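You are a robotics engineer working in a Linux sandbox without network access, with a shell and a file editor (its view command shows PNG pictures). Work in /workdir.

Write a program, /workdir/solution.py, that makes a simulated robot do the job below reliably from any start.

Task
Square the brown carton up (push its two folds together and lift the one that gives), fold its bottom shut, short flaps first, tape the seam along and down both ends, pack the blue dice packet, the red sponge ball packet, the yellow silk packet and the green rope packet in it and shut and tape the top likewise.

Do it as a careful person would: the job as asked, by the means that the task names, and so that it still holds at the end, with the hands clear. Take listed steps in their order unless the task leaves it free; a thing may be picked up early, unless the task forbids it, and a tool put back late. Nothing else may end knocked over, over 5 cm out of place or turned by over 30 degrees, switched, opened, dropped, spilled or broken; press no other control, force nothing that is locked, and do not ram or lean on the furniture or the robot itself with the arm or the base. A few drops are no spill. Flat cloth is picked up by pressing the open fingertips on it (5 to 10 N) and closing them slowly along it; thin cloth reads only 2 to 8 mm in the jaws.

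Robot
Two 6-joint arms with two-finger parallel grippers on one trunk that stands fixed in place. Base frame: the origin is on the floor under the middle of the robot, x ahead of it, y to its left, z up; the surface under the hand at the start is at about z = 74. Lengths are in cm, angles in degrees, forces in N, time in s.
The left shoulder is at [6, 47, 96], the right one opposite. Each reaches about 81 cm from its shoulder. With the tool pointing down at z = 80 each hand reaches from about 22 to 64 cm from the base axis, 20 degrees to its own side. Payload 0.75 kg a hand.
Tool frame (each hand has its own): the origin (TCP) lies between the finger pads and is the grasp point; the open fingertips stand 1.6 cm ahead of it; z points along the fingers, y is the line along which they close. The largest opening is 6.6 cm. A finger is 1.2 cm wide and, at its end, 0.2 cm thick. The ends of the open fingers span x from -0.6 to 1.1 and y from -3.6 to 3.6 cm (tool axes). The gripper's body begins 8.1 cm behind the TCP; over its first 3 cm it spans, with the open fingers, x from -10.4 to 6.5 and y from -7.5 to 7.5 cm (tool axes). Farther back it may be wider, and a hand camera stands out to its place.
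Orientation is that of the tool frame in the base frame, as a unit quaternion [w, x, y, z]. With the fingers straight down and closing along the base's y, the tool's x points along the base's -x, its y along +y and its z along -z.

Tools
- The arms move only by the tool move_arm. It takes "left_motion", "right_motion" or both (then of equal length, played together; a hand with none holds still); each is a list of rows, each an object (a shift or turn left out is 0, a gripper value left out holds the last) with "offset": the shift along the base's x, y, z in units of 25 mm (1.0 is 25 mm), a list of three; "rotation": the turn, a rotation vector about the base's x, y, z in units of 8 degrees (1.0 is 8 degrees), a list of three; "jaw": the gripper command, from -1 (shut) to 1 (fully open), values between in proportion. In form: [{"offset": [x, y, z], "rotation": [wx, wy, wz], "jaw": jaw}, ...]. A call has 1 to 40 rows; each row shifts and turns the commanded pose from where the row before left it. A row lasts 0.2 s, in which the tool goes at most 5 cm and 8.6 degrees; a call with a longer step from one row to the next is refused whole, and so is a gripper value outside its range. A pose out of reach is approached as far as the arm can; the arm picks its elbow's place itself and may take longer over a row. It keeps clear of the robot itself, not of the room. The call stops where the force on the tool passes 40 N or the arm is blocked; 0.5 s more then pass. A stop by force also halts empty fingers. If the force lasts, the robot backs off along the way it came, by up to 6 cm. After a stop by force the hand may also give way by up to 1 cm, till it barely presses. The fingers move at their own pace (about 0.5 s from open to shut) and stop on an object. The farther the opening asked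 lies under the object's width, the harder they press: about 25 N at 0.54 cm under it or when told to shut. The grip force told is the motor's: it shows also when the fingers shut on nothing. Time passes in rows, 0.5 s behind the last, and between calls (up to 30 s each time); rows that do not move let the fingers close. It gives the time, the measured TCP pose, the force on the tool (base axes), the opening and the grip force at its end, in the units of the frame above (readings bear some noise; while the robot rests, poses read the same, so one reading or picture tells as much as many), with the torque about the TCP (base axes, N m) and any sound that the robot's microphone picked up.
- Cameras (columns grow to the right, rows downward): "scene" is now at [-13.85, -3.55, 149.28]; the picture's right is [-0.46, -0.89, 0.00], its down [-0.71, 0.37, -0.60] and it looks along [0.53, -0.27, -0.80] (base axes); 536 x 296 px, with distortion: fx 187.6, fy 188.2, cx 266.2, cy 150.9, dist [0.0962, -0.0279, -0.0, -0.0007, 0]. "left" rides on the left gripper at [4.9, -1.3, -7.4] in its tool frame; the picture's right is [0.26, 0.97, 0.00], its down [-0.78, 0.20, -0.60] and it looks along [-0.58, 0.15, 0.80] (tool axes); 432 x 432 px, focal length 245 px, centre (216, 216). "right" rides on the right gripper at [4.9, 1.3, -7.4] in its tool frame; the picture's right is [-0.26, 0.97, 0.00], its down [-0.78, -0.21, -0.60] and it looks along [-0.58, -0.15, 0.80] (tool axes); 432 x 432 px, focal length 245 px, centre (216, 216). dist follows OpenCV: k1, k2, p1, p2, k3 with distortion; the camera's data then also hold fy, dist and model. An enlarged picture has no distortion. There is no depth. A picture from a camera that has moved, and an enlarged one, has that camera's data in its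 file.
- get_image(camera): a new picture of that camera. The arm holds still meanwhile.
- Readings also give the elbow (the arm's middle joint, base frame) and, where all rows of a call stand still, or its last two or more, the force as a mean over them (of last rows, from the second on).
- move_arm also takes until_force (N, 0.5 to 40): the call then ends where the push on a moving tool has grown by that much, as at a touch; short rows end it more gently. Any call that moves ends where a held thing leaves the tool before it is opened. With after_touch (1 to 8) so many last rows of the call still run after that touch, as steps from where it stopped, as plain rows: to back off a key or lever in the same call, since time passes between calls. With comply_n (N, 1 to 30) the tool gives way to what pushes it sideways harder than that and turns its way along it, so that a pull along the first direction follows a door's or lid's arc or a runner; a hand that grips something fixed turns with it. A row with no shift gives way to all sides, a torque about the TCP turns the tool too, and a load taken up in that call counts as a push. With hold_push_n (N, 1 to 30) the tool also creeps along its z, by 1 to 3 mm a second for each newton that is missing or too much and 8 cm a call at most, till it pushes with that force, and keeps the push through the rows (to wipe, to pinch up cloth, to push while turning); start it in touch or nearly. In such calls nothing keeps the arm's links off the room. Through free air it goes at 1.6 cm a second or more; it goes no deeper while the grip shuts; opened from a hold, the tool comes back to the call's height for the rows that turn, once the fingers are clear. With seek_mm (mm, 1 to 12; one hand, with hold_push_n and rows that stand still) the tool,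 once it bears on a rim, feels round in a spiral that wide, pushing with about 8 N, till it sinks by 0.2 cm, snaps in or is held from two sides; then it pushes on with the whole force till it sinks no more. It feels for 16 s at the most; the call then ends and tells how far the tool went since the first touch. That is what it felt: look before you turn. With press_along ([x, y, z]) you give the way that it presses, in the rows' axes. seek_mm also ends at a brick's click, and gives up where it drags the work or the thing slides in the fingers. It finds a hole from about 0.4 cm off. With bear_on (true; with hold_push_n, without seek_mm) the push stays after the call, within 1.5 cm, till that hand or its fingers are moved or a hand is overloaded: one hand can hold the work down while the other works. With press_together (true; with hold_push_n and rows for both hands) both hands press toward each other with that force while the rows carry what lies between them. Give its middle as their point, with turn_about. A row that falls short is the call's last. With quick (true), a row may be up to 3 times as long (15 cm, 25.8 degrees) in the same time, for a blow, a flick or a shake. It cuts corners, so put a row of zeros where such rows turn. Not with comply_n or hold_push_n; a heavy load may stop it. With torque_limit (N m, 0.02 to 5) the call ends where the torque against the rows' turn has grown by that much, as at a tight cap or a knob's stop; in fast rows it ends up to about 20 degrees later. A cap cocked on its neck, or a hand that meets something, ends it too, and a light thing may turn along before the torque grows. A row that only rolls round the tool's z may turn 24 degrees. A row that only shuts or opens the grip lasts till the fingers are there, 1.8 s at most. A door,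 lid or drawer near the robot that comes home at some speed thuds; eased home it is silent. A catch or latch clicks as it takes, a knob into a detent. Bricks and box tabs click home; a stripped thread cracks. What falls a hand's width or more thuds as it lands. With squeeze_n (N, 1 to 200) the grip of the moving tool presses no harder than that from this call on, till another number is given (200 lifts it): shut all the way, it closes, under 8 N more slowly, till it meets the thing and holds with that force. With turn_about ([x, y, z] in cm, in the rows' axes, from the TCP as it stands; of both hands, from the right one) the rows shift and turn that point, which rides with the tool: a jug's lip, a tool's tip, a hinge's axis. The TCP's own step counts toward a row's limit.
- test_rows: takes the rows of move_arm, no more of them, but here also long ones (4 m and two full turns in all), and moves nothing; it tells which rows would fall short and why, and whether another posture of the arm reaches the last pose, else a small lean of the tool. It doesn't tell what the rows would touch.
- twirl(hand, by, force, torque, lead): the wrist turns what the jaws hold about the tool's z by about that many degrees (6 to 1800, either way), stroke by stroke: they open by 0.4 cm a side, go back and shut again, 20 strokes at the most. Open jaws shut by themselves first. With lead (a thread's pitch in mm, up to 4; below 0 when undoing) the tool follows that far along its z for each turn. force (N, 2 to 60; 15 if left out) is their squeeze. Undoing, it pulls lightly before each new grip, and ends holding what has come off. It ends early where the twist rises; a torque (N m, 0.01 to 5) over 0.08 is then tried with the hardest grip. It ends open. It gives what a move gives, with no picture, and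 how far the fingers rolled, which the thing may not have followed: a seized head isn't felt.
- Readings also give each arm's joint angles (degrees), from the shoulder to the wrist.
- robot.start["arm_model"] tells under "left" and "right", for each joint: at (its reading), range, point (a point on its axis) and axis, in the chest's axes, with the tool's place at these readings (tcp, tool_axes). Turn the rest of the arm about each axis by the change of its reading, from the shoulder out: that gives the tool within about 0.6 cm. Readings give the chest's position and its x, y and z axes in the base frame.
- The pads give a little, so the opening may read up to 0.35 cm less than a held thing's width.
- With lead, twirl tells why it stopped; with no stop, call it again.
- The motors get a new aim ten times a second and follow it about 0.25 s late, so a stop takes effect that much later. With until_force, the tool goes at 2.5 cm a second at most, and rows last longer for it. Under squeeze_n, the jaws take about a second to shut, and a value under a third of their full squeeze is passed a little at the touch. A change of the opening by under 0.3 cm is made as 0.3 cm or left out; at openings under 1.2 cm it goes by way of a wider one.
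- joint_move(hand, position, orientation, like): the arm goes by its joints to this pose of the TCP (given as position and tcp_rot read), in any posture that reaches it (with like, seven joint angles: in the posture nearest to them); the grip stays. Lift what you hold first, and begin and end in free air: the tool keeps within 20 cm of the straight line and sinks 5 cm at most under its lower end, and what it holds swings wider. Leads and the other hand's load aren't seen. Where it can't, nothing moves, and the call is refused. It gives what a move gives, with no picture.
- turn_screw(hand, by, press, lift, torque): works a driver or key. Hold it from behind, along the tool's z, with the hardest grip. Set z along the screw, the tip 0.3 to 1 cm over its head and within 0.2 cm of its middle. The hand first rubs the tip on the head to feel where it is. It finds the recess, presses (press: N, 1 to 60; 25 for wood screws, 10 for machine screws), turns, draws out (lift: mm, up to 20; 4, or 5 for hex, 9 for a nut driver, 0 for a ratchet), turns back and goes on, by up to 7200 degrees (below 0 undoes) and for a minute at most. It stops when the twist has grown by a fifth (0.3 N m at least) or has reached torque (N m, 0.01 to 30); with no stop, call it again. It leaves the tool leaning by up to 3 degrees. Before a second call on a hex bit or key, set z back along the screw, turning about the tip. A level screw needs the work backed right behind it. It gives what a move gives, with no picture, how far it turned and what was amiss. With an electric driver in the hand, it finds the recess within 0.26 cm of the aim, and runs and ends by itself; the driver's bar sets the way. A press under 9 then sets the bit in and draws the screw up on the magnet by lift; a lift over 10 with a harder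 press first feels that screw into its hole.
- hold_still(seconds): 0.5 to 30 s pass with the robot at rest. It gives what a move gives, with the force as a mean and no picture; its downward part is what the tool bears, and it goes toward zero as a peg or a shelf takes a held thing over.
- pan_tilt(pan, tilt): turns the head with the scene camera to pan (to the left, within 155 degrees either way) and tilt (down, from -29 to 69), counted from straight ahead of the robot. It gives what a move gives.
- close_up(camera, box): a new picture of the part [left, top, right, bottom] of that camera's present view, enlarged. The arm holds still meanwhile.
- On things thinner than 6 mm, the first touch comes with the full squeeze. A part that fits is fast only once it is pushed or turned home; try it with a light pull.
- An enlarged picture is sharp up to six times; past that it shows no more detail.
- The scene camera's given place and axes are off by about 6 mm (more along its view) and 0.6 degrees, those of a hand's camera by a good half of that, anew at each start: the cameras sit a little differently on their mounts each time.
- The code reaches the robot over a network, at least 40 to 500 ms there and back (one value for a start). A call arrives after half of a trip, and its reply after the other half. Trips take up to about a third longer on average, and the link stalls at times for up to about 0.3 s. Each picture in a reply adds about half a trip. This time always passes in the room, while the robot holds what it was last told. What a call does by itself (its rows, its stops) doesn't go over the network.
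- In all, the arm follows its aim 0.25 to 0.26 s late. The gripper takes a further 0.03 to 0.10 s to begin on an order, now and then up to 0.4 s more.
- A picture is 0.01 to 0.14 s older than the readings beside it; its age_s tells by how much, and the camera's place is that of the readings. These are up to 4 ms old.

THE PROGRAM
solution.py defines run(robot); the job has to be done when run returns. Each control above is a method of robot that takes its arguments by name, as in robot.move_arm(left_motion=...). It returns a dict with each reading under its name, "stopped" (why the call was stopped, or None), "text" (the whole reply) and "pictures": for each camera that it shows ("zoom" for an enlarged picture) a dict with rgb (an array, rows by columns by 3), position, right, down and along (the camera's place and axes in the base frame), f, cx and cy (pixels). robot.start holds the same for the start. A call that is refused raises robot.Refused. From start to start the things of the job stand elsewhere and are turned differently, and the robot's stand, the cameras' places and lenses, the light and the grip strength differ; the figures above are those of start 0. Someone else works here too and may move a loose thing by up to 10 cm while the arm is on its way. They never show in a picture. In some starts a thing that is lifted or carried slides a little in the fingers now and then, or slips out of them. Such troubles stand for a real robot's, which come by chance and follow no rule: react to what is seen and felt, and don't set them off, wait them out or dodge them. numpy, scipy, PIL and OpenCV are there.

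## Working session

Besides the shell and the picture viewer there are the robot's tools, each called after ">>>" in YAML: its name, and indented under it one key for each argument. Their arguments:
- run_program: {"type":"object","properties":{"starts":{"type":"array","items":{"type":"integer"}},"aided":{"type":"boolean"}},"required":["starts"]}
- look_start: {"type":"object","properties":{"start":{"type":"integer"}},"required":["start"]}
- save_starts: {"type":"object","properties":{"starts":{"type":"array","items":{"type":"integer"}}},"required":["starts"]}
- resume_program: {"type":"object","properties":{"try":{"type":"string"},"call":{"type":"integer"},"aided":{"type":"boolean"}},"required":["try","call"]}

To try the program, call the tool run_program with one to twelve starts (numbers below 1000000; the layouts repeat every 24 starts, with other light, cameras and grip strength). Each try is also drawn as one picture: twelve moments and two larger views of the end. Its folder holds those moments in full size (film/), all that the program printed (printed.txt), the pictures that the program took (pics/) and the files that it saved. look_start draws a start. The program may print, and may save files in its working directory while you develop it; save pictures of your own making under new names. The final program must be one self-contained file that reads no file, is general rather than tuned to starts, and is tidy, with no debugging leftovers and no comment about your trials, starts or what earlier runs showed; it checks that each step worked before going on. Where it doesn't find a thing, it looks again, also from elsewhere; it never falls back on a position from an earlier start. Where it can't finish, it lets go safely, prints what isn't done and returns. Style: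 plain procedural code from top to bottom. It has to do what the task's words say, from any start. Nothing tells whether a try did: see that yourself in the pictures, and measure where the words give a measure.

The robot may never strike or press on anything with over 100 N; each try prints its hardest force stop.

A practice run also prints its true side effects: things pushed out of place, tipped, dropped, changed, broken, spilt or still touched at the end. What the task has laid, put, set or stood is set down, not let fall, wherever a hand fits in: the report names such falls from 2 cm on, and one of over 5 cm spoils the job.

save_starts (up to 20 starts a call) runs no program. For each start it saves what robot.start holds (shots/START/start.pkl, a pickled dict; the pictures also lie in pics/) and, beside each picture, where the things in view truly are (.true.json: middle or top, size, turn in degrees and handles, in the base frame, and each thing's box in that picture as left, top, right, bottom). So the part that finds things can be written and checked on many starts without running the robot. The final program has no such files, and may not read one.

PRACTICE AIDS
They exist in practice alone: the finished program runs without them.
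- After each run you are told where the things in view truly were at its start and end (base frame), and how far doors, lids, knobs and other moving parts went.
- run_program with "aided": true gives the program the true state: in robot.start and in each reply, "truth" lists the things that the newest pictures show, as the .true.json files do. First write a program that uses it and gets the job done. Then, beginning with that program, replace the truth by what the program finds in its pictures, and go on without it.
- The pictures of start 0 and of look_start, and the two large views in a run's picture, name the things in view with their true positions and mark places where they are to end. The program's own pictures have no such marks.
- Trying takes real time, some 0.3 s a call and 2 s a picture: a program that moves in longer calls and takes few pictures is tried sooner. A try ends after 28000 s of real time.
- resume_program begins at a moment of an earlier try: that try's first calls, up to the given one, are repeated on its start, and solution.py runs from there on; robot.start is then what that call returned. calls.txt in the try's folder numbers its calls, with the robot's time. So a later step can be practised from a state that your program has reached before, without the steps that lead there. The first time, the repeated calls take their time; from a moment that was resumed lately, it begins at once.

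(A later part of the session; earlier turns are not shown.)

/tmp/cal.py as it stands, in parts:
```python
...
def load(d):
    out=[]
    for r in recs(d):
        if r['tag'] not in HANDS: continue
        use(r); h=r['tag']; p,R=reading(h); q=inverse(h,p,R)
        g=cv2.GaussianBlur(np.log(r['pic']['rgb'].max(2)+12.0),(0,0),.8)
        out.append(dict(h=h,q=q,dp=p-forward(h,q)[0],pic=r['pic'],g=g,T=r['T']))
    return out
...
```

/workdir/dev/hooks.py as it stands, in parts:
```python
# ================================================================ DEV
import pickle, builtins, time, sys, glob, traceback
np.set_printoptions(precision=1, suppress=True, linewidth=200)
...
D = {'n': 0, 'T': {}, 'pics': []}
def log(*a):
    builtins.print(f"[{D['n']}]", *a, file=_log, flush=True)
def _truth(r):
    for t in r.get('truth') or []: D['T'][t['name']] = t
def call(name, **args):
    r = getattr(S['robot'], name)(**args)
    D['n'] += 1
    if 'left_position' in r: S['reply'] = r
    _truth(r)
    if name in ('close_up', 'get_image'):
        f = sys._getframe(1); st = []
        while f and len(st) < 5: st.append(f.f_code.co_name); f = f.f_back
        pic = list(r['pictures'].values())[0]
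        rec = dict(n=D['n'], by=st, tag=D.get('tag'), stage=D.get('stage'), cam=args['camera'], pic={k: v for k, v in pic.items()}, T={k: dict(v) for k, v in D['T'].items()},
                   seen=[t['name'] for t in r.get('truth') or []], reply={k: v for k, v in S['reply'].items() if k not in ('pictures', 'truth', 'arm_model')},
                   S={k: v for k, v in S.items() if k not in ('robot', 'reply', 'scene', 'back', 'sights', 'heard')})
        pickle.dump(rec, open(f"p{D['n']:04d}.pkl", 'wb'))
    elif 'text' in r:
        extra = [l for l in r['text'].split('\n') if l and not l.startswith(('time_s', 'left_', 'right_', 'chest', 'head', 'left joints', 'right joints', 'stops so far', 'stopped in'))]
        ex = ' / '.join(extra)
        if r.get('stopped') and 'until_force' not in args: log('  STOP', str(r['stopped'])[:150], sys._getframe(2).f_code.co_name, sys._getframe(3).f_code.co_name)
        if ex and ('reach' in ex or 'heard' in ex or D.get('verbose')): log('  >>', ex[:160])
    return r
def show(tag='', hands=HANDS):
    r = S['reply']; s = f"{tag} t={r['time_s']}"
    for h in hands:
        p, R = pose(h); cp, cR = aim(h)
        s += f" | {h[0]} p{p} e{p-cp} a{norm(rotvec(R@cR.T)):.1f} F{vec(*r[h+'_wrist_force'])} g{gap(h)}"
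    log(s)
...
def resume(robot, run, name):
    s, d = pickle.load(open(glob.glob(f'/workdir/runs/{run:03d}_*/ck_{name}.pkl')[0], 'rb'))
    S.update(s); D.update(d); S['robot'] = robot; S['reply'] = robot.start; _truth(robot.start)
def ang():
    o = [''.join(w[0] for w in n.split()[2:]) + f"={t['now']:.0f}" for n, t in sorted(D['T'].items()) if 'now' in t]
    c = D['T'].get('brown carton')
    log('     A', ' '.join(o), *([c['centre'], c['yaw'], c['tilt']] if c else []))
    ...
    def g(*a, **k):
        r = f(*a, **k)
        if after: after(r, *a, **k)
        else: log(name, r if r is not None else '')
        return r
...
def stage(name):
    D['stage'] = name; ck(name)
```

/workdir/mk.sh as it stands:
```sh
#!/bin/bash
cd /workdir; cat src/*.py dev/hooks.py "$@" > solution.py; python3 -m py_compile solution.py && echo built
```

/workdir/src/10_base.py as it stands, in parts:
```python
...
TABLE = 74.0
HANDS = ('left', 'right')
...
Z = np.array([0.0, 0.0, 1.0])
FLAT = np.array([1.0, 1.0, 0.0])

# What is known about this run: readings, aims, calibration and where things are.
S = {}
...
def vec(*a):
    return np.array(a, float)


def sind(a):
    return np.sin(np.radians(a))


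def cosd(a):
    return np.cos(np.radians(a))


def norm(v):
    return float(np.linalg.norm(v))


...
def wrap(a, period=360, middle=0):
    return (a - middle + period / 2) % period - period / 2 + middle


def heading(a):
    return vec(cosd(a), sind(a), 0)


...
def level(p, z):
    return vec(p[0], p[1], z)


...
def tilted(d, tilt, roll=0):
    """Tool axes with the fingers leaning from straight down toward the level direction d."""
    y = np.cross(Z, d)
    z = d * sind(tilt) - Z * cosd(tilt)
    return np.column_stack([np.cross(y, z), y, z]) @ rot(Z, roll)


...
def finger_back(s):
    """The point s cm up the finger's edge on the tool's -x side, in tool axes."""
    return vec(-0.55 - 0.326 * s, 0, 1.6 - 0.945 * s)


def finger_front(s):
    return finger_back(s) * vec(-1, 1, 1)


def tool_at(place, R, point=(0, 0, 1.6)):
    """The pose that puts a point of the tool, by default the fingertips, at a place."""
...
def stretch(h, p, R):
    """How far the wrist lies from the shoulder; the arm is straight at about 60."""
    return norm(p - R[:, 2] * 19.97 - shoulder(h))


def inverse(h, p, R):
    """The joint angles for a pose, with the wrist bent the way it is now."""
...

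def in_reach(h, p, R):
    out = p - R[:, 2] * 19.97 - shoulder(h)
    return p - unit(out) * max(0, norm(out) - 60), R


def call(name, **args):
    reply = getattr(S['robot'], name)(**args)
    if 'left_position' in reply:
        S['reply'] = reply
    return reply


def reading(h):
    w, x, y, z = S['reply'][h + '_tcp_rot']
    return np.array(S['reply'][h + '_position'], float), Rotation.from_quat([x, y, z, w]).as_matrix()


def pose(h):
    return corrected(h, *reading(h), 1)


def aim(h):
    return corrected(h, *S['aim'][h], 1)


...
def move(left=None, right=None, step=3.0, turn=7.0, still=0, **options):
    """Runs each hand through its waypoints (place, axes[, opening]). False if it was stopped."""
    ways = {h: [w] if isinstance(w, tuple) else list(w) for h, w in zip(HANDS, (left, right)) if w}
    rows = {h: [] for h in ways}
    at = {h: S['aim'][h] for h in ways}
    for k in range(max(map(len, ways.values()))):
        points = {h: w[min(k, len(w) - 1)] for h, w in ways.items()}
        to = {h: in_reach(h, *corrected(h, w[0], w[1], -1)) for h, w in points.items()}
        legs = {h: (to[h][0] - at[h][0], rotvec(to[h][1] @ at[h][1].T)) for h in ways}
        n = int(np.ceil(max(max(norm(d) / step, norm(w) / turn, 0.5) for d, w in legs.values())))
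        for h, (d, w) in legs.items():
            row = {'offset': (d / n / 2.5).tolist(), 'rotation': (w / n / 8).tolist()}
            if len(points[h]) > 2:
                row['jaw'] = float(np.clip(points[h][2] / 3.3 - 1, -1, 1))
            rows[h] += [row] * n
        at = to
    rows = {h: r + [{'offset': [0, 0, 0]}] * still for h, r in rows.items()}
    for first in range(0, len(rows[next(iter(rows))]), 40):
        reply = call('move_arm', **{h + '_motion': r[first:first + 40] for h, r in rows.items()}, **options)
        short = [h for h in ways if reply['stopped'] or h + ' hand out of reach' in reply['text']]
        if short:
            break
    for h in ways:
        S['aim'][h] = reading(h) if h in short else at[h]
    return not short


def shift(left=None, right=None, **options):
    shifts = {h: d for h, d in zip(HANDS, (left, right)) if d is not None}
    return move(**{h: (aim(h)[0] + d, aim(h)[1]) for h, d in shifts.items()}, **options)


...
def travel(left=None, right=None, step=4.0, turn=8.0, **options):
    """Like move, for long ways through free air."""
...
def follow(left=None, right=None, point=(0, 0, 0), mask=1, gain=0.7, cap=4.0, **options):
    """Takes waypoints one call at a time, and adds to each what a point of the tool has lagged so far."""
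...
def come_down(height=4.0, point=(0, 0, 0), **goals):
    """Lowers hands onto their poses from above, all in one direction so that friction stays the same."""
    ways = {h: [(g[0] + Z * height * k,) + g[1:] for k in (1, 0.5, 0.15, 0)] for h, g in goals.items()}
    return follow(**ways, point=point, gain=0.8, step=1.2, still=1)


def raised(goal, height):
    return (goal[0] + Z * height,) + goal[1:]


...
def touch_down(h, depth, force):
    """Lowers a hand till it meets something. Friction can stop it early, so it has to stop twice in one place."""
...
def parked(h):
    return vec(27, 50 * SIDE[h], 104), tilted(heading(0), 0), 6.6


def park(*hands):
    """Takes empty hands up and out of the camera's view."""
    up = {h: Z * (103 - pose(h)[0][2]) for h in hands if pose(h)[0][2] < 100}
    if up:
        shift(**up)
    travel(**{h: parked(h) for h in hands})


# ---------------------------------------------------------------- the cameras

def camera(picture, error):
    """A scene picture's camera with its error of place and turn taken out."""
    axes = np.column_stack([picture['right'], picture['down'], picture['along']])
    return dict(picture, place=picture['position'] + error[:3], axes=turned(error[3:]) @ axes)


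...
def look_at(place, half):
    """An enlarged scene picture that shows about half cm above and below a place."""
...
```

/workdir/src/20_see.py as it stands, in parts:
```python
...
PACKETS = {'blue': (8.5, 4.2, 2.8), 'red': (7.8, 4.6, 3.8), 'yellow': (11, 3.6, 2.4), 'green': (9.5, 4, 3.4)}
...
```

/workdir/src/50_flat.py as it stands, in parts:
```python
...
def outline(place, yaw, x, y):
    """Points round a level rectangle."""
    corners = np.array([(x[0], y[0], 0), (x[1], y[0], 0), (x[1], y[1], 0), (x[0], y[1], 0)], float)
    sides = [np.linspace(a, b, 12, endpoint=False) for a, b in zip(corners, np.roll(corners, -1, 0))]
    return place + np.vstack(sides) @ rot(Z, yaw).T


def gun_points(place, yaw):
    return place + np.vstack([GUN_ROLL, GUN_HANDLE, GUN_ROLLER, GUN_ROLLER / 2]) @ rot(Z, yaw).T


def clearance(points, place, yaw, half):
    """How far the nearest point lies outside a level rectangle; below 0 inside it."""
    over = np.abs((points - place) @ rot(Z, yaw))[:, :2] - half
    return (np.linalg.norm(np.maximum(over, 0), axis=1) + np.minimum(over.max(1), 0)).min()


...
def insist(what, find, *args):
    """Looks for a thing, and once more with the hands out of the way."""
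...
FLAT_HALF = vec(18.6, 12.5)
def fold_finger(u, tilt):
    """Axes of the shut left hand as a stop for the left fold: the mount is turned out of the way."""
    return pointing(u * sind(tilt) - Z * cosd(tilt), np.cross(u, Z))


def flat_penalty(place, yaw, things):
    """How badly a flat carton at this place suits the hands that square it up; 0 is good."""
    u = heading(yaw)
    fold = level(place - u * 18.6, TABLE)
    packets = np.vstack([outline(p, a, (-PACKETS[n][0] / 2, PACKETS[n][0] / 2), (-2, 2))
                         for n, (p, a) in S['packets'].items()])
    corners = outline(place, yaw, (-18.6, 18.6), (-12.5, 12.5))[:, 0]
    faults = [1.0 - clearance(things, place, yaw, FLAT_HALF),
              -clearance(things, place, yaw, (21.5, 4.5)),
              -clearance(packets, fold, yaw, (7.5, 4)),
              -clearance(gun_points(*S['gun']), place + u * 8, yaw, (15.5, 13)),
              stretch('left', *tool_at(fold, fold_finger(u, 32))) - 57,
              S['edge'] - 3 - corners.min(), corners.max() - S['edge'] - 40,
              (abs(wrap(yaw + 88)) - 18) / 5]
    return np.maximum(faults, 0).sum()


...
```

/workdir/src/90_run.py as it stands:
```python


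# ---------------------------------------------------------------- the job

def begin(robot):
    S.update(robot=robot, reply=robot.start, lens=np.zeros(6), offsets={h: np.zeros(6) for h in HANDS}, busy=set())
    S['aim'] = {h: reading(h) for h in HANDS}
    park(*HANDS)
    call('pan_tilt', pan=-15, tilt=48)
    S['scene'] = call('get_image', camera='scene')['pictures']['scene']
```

```bash
cd /workdir; python3 - <<'EOF'
p='src/10_base.py'; s=open(p).read()
s=s.replace('''    """The point s cm up the finger's edge on the tool's -x side, in tool axes."""
    return vec(-0.55 - 0.326 * s, 0, 1.6 - 0.945 * s)


def finger_front(s):
    return finger_back(s) * vec(-1, 1, 1)


def tool_at(place, R, point=(0, 0, 1.6)):''','''    """The point s cm up the fingers' edge on the side of the camera's mount, in tool axes."""
    return vec(-0.14 - 0.35 * s, 0, 1.6 - 0.94 * s)


def finger_front(s):
    """The same on the side of the hand's camera."""
    return vec(0.85 + 0.19 * s, 0, 1.6 - 0.98 * s)


def tool_at(place, R, point=TIPS):''')
s=s.replace('''FLAT = np.array([1.0, 1.0, 0.0])
''','''FLAT = np.array([1.0, 1.0, 0.0])
TIPS = np.array([0.35, 0.0, 1.6])
''')
s=s.replace('''def in_reach(h, p, R):''','''def strain(h, p, R):
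    """Above 0 where a pose comes close to the end of the arm's reach or of a joint."""
    q, d = inverse(h, p, R), stretch(h, p, R)
    return max(d - 57, 25 - d, (q[1] - 64) / 2.5, (abs(q[3]) - 160) / 3, (q[4] - 115) / 3, (abs(q[5]) - 165) / 3)


def in_reach(h, p, R):''')
s=s.replace('''        S['aim'][h] = reading(h) if h in short else at[h]
''','''        S['aim'][h] = reading(h) if h in short else at[h]
    if 'hold_push_n' in options:
        S['crept'] |= set(ways)
''')
s=s.replace('''    travel(**{h: parked(h) for h in hands})''','''    travel(**{h: parked(h) for h in hands})
    for h in S['crept'] & set(hands):
        p, R = S['aim'][h]
        x, y, z, w = Rotation.from_matrix(R).as_quat().tolist()
        call('joint_move', hand=h, position=p.tolist(), orientation=[w, x, y, z],
             like=list(S['reply'][h + '_joint angles']))
        S['crept'].remove(h)''').replace('''    """Takes empty hands up and out of the camera's view."""''','''    """Takes empty hands up and out of the camera's view, and sets their aim anew where pressing has shifted it."""''')
open(p,'w').write(s)
p='src/90_run.py'; s=open(p).read()
s=s.replace("busy=set())","busy=set(),\n             crept=set())")
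open(p,'w').write(s)
p='src/50_flat.py'; s=open(p).read()
s=s[:s.index('def flat_penalty')]+'''def flat_penalty(place, yaw, things, packets):
    """How badly a flat carton at this place suits the hands that square it up; 0 is good."""
    u = heading(yaw)
    fold = level(place - u * 18.6, TABLE)
    faults = [1.5 - clearance(things, place, yaw, FLAT_HALF),
              -clearance(things, place, yaw, (21.5, 4.5)),
              -clearance(packets, fold, yaw, (7.5, 12.5)),
              strain('left', *tool_at(fold + u, fold_finger(u, 30))) + 1,
              S['edge'] + 6.5 - fold[0], 35 - fold[0], fold[0] - S['edge'] - 25,
              (abs(wrap(yaw + 90)) - 8) / 4]
    return np.maximum(faults, 0).sum()


def drag_flat(place, yaw, goal, goal_yaw, things):
    """Drags the flat carton under the open fingertips. It only turns while it slides, so the way zigzags."""
    turn = np.clip(wrap(goal_yaw - yaw), -110, 110)
    roll = wrap(yaw + turn / 2 + 90, 180, 20) - yaw - turn / 2
    legs = int(abs(turn) / 10) + 1
    way = []
    for k in range(legs + 1):
        p, a = place + (goal - place) * k / legs, yaw + turn * k / legs
        if 0 < k < legs:
            p = max((p + vec(2.5 * (-1) ** k, d, 0) for d in (0, -1, 1, -2, 2, -4, 4, -6, 6)),
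                    key=lambda q: min(2, clearance(things, q, a, FLAT_HALF)))
        way.append(tool_at(level(p, TABLE + 1), tilted(heading(a + roll), 0)))
    travel(right=raised(way[0], 9) + (6.6,))
    come_down(right=raised(way[0], 1))
    height = aim('right')[0][2] - way[0][0][2]
    follow(right=[raised(w, height) for w in way[:1] + way + way[-1:]], mask=FLAT, gain=0.5, cap=2,
           step=0.8, turn=3, still=3, hold_push_n=8)
    park('right')


def place_flat():
    """Brings the flat carton to where both hands reach its folds."""
    things = np.vstack([S['tray'], gun_points(*S['gun'])])
    packets = np.vstack([outline(p, a, (-PACKETS[n][0] / 2, PACKETS[n][0] / 2), (-2, 2))
                         for n, (p, a) in S['packets'].items()])
    place, yaw = insist('the flat carton', find_flat)
    goals = [(vec(x, y, place[2]), a) for x in range(34, 48) for y in range(-38, -8) for a in (-94, -89, -84)]
    goal, goal_yaw = min(goals, key=lambda g: 0.005 * norm(g[0] - place) + sum(
        flat_penalty(g[0] + vec(d, d, 0), g[1], things, packets) for d in (-0.7, 0.7)))
    for _ in range(5):
        if flat_penalty(place, yaw, things, packets) < flat_penalty(goal, goal_yaw, things, packets) + 0.6:
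            break
        drag_flat(place, yaw, goal, goal_yaw, things)
        place, yaw = insist('the flat carton', find_flat)
    return place, yaw


def push_folds(place, yaw):
    """Pushes the two folds together, lifts the right one and bends the tube past square, as it springs back."""
    u = heading(yaw)
    edge = TIPS + vec(0, 0.2 * np.sign(fold_finger(u, 30)[:, 1] @ u), 0)
    points = {'left': edge, 'right': finger_back(0)}

    def tip(h):
        return pose(h)[0] + pose(h)[1] @ points[h]

    left = tool_at(level(place - u * 19.8, TABLE), fold_finger(u, 30), edge)
    right = tool_at(level(place + u * 20.2, TABLE), tilted(-u, 6), finger_back(0))
    travel(left=raised(left, 12) + (0,), right=raised(right, 12) + (6.6,))
    come_down(left=raised(left, 1.8), right=raised(right, 1.8))
    touch_down('left', 3.5, 12)
    touch_down('right', 3.5, 20)
    shift(left=-Z * 0.5, step=0.5)
    for _ in range(6):
        if (tip('left') - place) @ u > -18.8:
            break
        shift(left=u * 0.8, step=0.4, still=1)
    for _ in range(10):
        if (pose('right')[0] - aim('right')[0]) @ u > 2 or (tip('right') - tip('left')) @ u < 36:
            break
        shift(right=-u * 0.8, step=0.4, still=1)
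    stop = aim('left')[0] + aim('left')[1] @ edge
    fold = aim('right')[0] + aim('right')[1] @ finger_back(0)
    span = (tip('right') - tip('left')) @ u

    def left_at(angle, tilt, height):
        return tool_at(stop + (Z + u * cosd(angle) / sind(angle)) * height, fold_finger(u, tilt), edge)

    def right_at(angle, ease, down, tilt):
        arc = u * (15 * cosd(angle) - 15) + Z * 15 * sind(angle)
        return tool_at(fold + arc + u * ease - Z * down, tilted(-u, tilt), finger_back(0))

    DBG('squeezed', span)
    move(right=right_at(13, 0, 0.5, 6), step=0.4, still=6)
    DBG(13)
    move(right=right_at(28, 0, 0.5, 4), step=0.5)
    DBG(28)
    move(right=[right_at(45, 0.5, 1.0, -3), right_at(60, 0.8, 1.7, -8), right_at(72, 1, 2.5, -15)], step=0.7)
    DBG(72)
    move(left=[left_at(76, 42, 3.5), left_at(85, 55, 7.5), left_at(100, 55, 7.5)], step=0.7, turn=3,
         right=[right_at(76, 1, 3.0, -18), right_at(85, 1, 3.3, -20), right_at(100, 1, 3.3, -20)])
    DBG(100)
    shift(left=Z * 4 - u * 7, step=1)
    shift(left=Z * 10 - u * 8)
    DBG('off')
    move(right=[right_at(*w, -20) for w in ((112, 1.3, 3.0), (124, 1.6, 2.5), (136, 2, 2.1), (147, 2, 1.9))], step=0.8)
    DBG(147)
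    move(right=[right_at(*w, -20) for w in ((130, 3.5, 1), (110, 4, 0.8), (90, 5, 0.5))], step=0.8)
    shift(right=u * 4 + Z * 8)
    park(*HANDS)
    return place - u * 7.5
'''
open(p,'w').write(s)
p='dev/hooks.py'; s=open(p).read()
s=s.replace("S.update(s); D.update(d);","S.update(dict(crept=set())); S.update(s); D.update(d);")
s=s.replace("if ex and ('reach' in ex or 'heard' in ex or D.get('verbose')): log('  >>', ex[:160])",
"""ex = re.sub(r'hand out of reach, approached as far as the arm can: |\\(1 is at the shoulder\\)', '', ex)
        if ex and ('short by' in ex or 'heard' in ex or D.get('verbose')): log('  >>', ex[:160])""").replace("import pickle,","import re, pickle,")
s=s.replace("log('  STOP', str(r['stopped'])[:150],","log('  STOP', re.sub(r'the force on the tool passed its limit|\\(the readings.*', '', str(r['stopped']))[11:90],")
s+='''
def DBG(tag, *a, half=22, at=None):
    if not D.get('dbg'): return
    show(f'{tag} {a if a else ""}')
    if D['dbg'] > 1:
        c = D['T'].get('brown carton'); P = at if at is not None else D.get('at', vec(40, -18, 82))
        look_at(P, half)
    ang()
'''
open(p,'w').write(s)
EOF
grep -h '####' runs/055_start{9,15,10}/log.txt | tr '\n' ' '
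cat > dev/f3.py <<'EOF'
def run(robot):
    for d in glob.glob('/workdir/runs/055_*'):
        s,dd=pickle.load(open(d+'/ck_place.pkl','rb'))
        if norm(s['aim']['left'][0]-robot.start['left_position'])<4 and abs(float([l for l in open(d+'/log.txt') if 'ck place' in l][0].split('t=')[1])-robot.start['time_s'])<3: break
    S.update(crept=set()); S.update(s); D.update(dd); S['robot']=robot; S['reply']=robot.start; _truth(robot.start); log(d)
    p,y=place_flat(); stage('square'); D['dbg']=2; M=push_folds(p,y)
    call('hold_still',seconds=3); look_at(level(M,81),22); ang(); stage('stand')
EOF
./mk.sh dev/f3.py
```

```text
[55] #### ck survey t=103.5 [67] #### ck room t=103.5 [86] #### ck place t=132.5 [146] #### ck square t=226.1 [171] #### ck stand t=284.3 [56] #### ck survey t=103.7 [68] #### ck room t=103.7 [68] #### ck place t=103.7 [185] #### ck square t=277.7 [204] #### ck stand t=327.1 [56] #### ck survey t=101.5 [68] #### ck room t=101.5 [87] #### ck place t=128.6 [108] #### ck square t=156.7 [131] #### ck stand t=212.4 built
```

```bash
cd /workdir; ls; wc -l src/*.py dev/*.py | tail -60; ls runs | tail -15
```

```text
__pycache__
dev
last.sh
log.txt
logs.sh
mk.sh
mont.py
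pics
runs
shots
solution.py
src
start0
view
  325 src/10_base.py
  139 src/20_see.py
  111 src/30_calibrate.py
  192 src/50_flat.py
   11 src/90_run.py
   13 dev/e1.py
    9 dev/e10.py
   25 dev/e11.py
   10 dev/e12.py
   19 dev/e13.py
   15 dev/e14.py
   16 dev/e15.py
    4 dev/e16.py
   12 dev/e17.py
   13 dev/e18.py
   19 dev/e19.py
   13 dev/e2.py
    5 dev/e20.py
   15 dev/e21.py
   12 dev/e22.py
    9 dev/e23.py
   20 dev/e24.py
    7 dev/e25.py
   30 dev/e26.py
   22 dev/e3.py
   17 dev/e4.py
   17 dev/e5.py
   23 dev/e6.py
   22 dev/e7.py
   20 dev/e8.py
   29 dev/e9.py
   13 dev/f1.py
    4 dev/f2.py
    7 dev/f3.py
   19 dev/fitk.py
   90 dev/hooks.py
   14 dev/kin.py
   24 dev/lay.py
  242 dev/lib0.py
   39 dev/off.py
   16 dev/ortho.py
   44 dev/s1.py
   43 dev/s2.py
   31 dev/s3.py
  165 dev/steps.py
   27 dev/viz.py
 1972 total
052_start21
053_start20
053_start21
053_start22
053_start8
054_start21
054_start22
054_start4
054_start9
055_start10
055_start13
055_start15
055_start19
055_start4
055_start9
```

```bash
cd /workdir; cat src/10_base.py
```

```text
import cv2
import numpy as np
from scipy import ndimage
from scipy.optimize import least_squares
from scipy.spatial.transform import Rotation

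# Lengths are in cm and angles in degrees, in the base frame.
TABLE = 74.0
HANDS = ('left', 'right')
SIDE = {'left': 1, 'right': -1}
Z = np.array([0.0, 0.0, 1.0])
FLAT = np.array([1.0, 1.0, 0.0])
TIPS = np.array([0.35, 0.0, 1.6])

# What is known about this run: readings, aims, calibration and where things are.
S = {}


class Trouble(Exception):
    """A step that did not work and that trying again did not mend."""


# ---------------------------------------------------------------- geometry

def vec(*a):
    return np.array(a, float)


def sind(a):
    return np.sin(np.radians(a))


def cosd(a):
    return np.cos(np.radians(a))


def norm(v):
    return float(np.linalg.norm(v))


def unit(v):
    return np.asarray(v, float) / norm(v)


def wrap(a, period=360, middle=0):
    return (a - middle + period / 2) % period - period / 2 + middle


def heading(a):
    return vec(cosd(a), sind(a), 0)


def bearing(v):
    return float(np.degrees(np.arctan2(v[1], v[0])))


def level(p, z):
    return vec(p[0], p[1], z)


def turned(v):
    """The matrix of a rotation vector."""
    return Rotation.from_rotvec(np.radians(v)).as_matrix()


def rot(axis, a):
    return turned(unit(axis) * a)


def rotvec(R):
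    return np.degrees(Rotation.from_matrix(R).as_rotvec())


def tilted(d, tilt, roll=0):
    """Tool axes with the fingers leaning from straight down toward the level direction d."""
    y = np.cross(Z, d)
    z = d * sind(tilt) - Z * cosd(tilt)
    return np.column_stack([np.cross(y, z), y, z]) @ rot(Z, roll)


def pointing(z, x):
    """Tool axes with the fingers along z and the tool's x as near to x as can be."""
    x = unit(x - z * (x @ z))
    return np.column_stack([x, np.cross(z, x), z])


def finger_back(s):
    """The point s cm up the fingers' edge on the side of the camera's mount, in tool axes."""
    return vec(-0.14 - 0.35 * s, 0, 1.6 - 0.94 * s)


def finger_front(s):
    """The same on the side of the hand's camera."""
    return vec(0.85 + 0.19 * s, 0, 1.6 - 0.98 * s)


def tool_at(place, R, point=TIPS):
    """The pose that puts a point of the tool, by default the fingertips, at a place."""
    return place - R @ np.asarray(point, float), R


# ---------------------------------------------------------------- the arms

def shoulder(h):
    return vec(6, 47 * SIDE[h], 96)


def forward(h, q):
    """The tool's pose at six joint angles."""
    y = vec(0, 1, 0)
    upper = turned(Z * q[0]) @ turned(y * q[1])
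    fore = upper @ turned(y * q[2])
    R = fore @ turned(Z * q[3]) @ turned(y * q[4]) @ turned(Z * q[5])
    return shoulder(h) + upper @ vec(5.96, 0, 30) + fore[:, 2] * 30 + R[:, 2] * 19.97, R


def stretch(h, p, R):
    """How far the wrist lies from the shoulder; the arm is straight at about 60."""
    return norm(p - R[:, 2] * 19.97 - shoulder(h))


def inverse(h, p, R):
    """The joint angles for a pose, with the wrist bent the way it is now."""
    w = p - R[:, 2] * 19.97 - shoulder(h)
    upper, fore, crook = np.hypot(5.96, 30), 30.0, np.arctan2(5.96, 30)
    d = min(norm(w), upper + fore - 1e-6)
    q0 = np.arctan2(w[1], w[0])
    q1 = np.arctan2(np.hypot(w[0], w[1]), w[2]) - crook
    q1 -= np.arccos((upper ** 2 + d * d - fore ** 2) / (2 * upper * d))
    q2 = np.arccos((d * d - upper ** 2 - fore ** 2) / (2 * upper * fore)) + crook
    M = Rotation.from_euler('ZY', [q0, q1 + q2]).as_matrix().T @ R
    q = np.degrees([q0, q1, q2, np.arctan2(M[1, 2], M[0, 2]),
                    np.arccos(np.clip(M[2, 2], -1, 1)), np.arctan2(M[2, 1], -M[2, 0])])
    if S['reply'][h + '_joint angles'][5] < 0:
        q[3:] = wrap(q[3] + 180), -q[4], wrap(q[5] + 180)
    return q


def corrected(h, p, R, sign):
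    """Takes a pose as read to the true one (sign 1) or back (sign -1)."""
    q = inverse(h, p, R)
    p0, R0 = forward(h, q)
    p1, R1 = forward(h, q + sign * S['offsets'][h])
    return p + p1 - p0, R1 @ R0.T @ R


def strain(h, p, R):
    """Above 0 where a pose comes close to the end of the arm's reach or of a joint."""
    q, d = inverse(h, p, R), stretch(h, p, R)
    return max(d - 57, 25 - d, (q[1] - 64) / 2.5, (abs(q[3]) - 160) / 3, (q[4] - 115) / 3, (abs(q[5]) - 165) / 3)


def in_reach(h, p, R):
    out = p - R[:, 2] * 19.97 - shoulder(h)
    return p - unit(out) * max(0, norm(out) - 60), R


def call(name, **args):
    reply = getattr(S['robot'], name)(**args)
    if 'left_position' in reply:
        S['reply'] = reply
    return reply


def reading(h):
    w, x, y, z = S['reply'][h + '_tcp_rot']
    return np.array(S['reply'][h + '_position'], float), Rotation.from_quat([x, y, z, w]).as_matrix()


def pose(h):
    return corrected(h, *reading(h), 1)


def aim(h):
    return corrected(h, *S['aim'][h], 1)


def gap(h):
    return S['reply'][h + '_finger_gap']


def move(left=None, right=None, step=3.0, turn=7.0, still=0, **options):
    """Runs each hand through its waypoints (place, axes[, opening]). False if it was stopped."""
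    ways = {h: [w] if isinstance(w, tuple) else list(w) for h, w in zip(HANDS, (left, right)) if w}
    rows = {h: [] for h in ways}
    at = {h: S['aim'][h] for h in ways}
    for k in range(max(map(len, ways.values()))):
        points = {h: w[min(k, len(w) - 1)] for h, w in ways.items()}
        to = {h: in_reach(h, *corrected(h, w[0], w[1], -1)) for h, w in points.items()}
        legs = {h: (to[h][0] - at[h][0], rotvec(to[h][1] @ at[h][1].T)) for h in ways}
        n = int(np.ceil(max(max(norm(d) / step, norm(w) / turn, 0.5) for d, w in legs.values())))
        for h, (d, w) in legs.items():
            row = {'offset': (d / n / 2.5).tolist(), 'rotation': (w / n / 8).tolist()}
            if len(points[h]) > 2:
                row['jaw'] = float(np.clip(points[h][2] / 3.3 - 1, -1, 1))
            rows[h] += [row] * n
        at = to
    rows = {h: r + [{'offset': [0, 0, 0]}] * still for h, r in rows.items()}
    for first in range(0, len(rows[next(iter(rows))]), 40):
        reply = call('move_arm', **{h + '_motion': r[first:first + 40] for h, r in rows.items()}, **options)
        short = [h for h in ways if reply['stopped'] or h + ' hand out of reach' in reply['text']]
        if short:
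            break
    for h in ways:
        S['aim'][h] = reading(h) if h in short else at[h]
    if 'hold_push_n' in options:
        S['crept'] |= set(ways)
    return not short


def shift(left=None, right=None, **options):
    shifts = {h: d for h, d in zip(HANDS, (left, right)) if d is not None}
    return move(**{h: (aim(h)[0] + d, aim(h)[1]) for h, d in shifts.items()}, **options)


def jaws(h, opening, still=3, **options):
    return move(**{h: aim(h) + (opening,)}, still=still, **options)


def between(h, a, b, t):
    """The pose part of the way from a to b, with the wrist's roll kept inside its range."""
    p = a[0] + (b[0] - a[0]) * t
    axis = np.cross(a[1][:, 2], b[1][:, 2])
    angle = np.degrees(np.arctan2(norm(axis), a[1][:, 2] @ b[1][:, 2]))
    R = rot(axis, angle * t) @ a[1] if angle > 0.01 else a[1]
    roll = inverse(h, *a[:2])[5] * (1 - t) + inverse(h, *b[:2])[5] * t
    return p, R @ rot(Z, roll - inverse(h, p, R)[5])


def travel(left=None, right=None, step=4.0, turn=8.0, **options):
    """Like move, for long ways through free air."""
    ways = {}
    for h, way in zip(HANDS, (left, right)):
        if way:
            ways[h], a = [], aim(h)
            for b in [way] if isinstance(way, tuple) else way:
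                ways[h] += [between(h, a, b, t) + b[2:] for t in np.linspace(0, 1, 7)[1:]]
                a = b
    return move(**ways, step=step, turn=turn, **options)


def follow(left=None, right=None, point=(0, 0, 0), mask=1, gain=0.7, cap=4.0, **options):
    """Takes waypoints one call at a time, and adds to each what a point of the tool has lagged so far."""
    ways = {h: w for h, w in zip(HANDS, (left, right)) if w}
    lag = {h: np.zeros(3) for h in ways}
    for points in zip(*ways.values()):
        if not move(**{h: (w[0] + lag[h],) + w[1:] for h, w in zip(ways, points)}, **options):
            return False
        for h, w in zip(ways, points):
            p, R = pose(h)
            lag[h] = lag[h] + gain * mask * (w[0] - p + (w[1] - R) @ point)
            lag[h] *= min(1, cap / max(norm(lag[h]), 1e-6))
    return True


def come_down(height=4.0, point=(0, 0, 0), **goals):
    """Lowers hands onto their poses from above, all in one direction so that friction stays the same."""
    ways = {h: [(g[0] + Z * height * k,) + g[1:] for k in (1, 0.5, 0.15, 0)] for h, g in goals.items()}
    return follow(**ways, point=point, gain=0.8, step=1.2, still=1)


def raised(goal, height):
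    return (goal[0] + Z * height,) + goal[1:]


def relax(*hands):
    """Takes the push out of hands that bear on something."""
    move(**{h: pose(h) for h in hands}, step=1)


def touch_down(h, depth, force):
    """Lowers a hand till it meets something. Friction can stop it early, so it has to stop twice in one place."""
    goal, last = raised(aim(h), -depth), None
    for _ in range(7):
        if move(**{h: goal}, step=0.4, until_force=force):
            return False
        if last is not None and norm(pose(h)[0] - last) < 0.15:
            break
        last = pose(h)[0]
    return True


def parked(h):
    return vec(27, 50 * SIDE[h], 104), tilted(heading(0), 0), 6.6


def park(*hands):
    """Takes empty hands up and out of the camera's view, and sets their aim anew where pressing has shifted it."""
    up = {h: Z * (103 - pose(h)[0][2]) for h in hands if pose(h)[0][2] < 100}
    if up:
        shift(**up)
    travel(**{h: parked(h) for h in hands})
    for h in S['crept'] & set(hands):
        p, R = S['aim'][h]
        x, y, z, w = Rotation.from_matrix(R).as_quat().tolist()
        call('joint_move', hand=h, position=p.tolist(), orientation=[w, x, y, z],
             like=list(S['reply'][h + '_joint angles']))
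        S['crept'].remove(h)


# ---------------------------------------------------------------- the cameras

def camera(picture, error):
    """A scene picture's camera with its error of place and turn taken out."""
    axes = np.column_stack([picture['right'], picture['down'], picture['along']])
    return dict(picture, place=picture['position'] + error[:3], axes=turned(error[3:]) @ axes)


def project(cam, points):
    d = (np.asarray(points, float) - cam['place']) @ cam['axes']
    xy = d[..., :2] / d[..., 2:]
    if 'dist' in cam:
        r2 = (xy ** 2).sum(-1, keepdims=True)
        xy = xy * (1 + cam['dist'][0] * r2 + cam['dist'][1] * r2 ** 2)
    return xy * vec(cam['f'], cam.get('fy', cam['f'])) + vec(cam['cx'], cam['cy'])


def look_at(place, half):
    """An enlarged scene picture that shows about half cm above and below a place."""
    cam = camera(S['scene'], S['lens'])
    rows, columns = cam['rgb'].shape[:2]
    r = half * cam['f'] / norm(place - cam['place']) * vec(columns / rows, 1)
    middle = np.clip(project(cam, place), r, vec(columns, rows) - r)
    box = [int(round(v)) for v in (*(middle - r), *(middle + r))]
    return camera(call('close_up', camera='scene', box=box)['pictures']['zoom'], S['lens'])
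```

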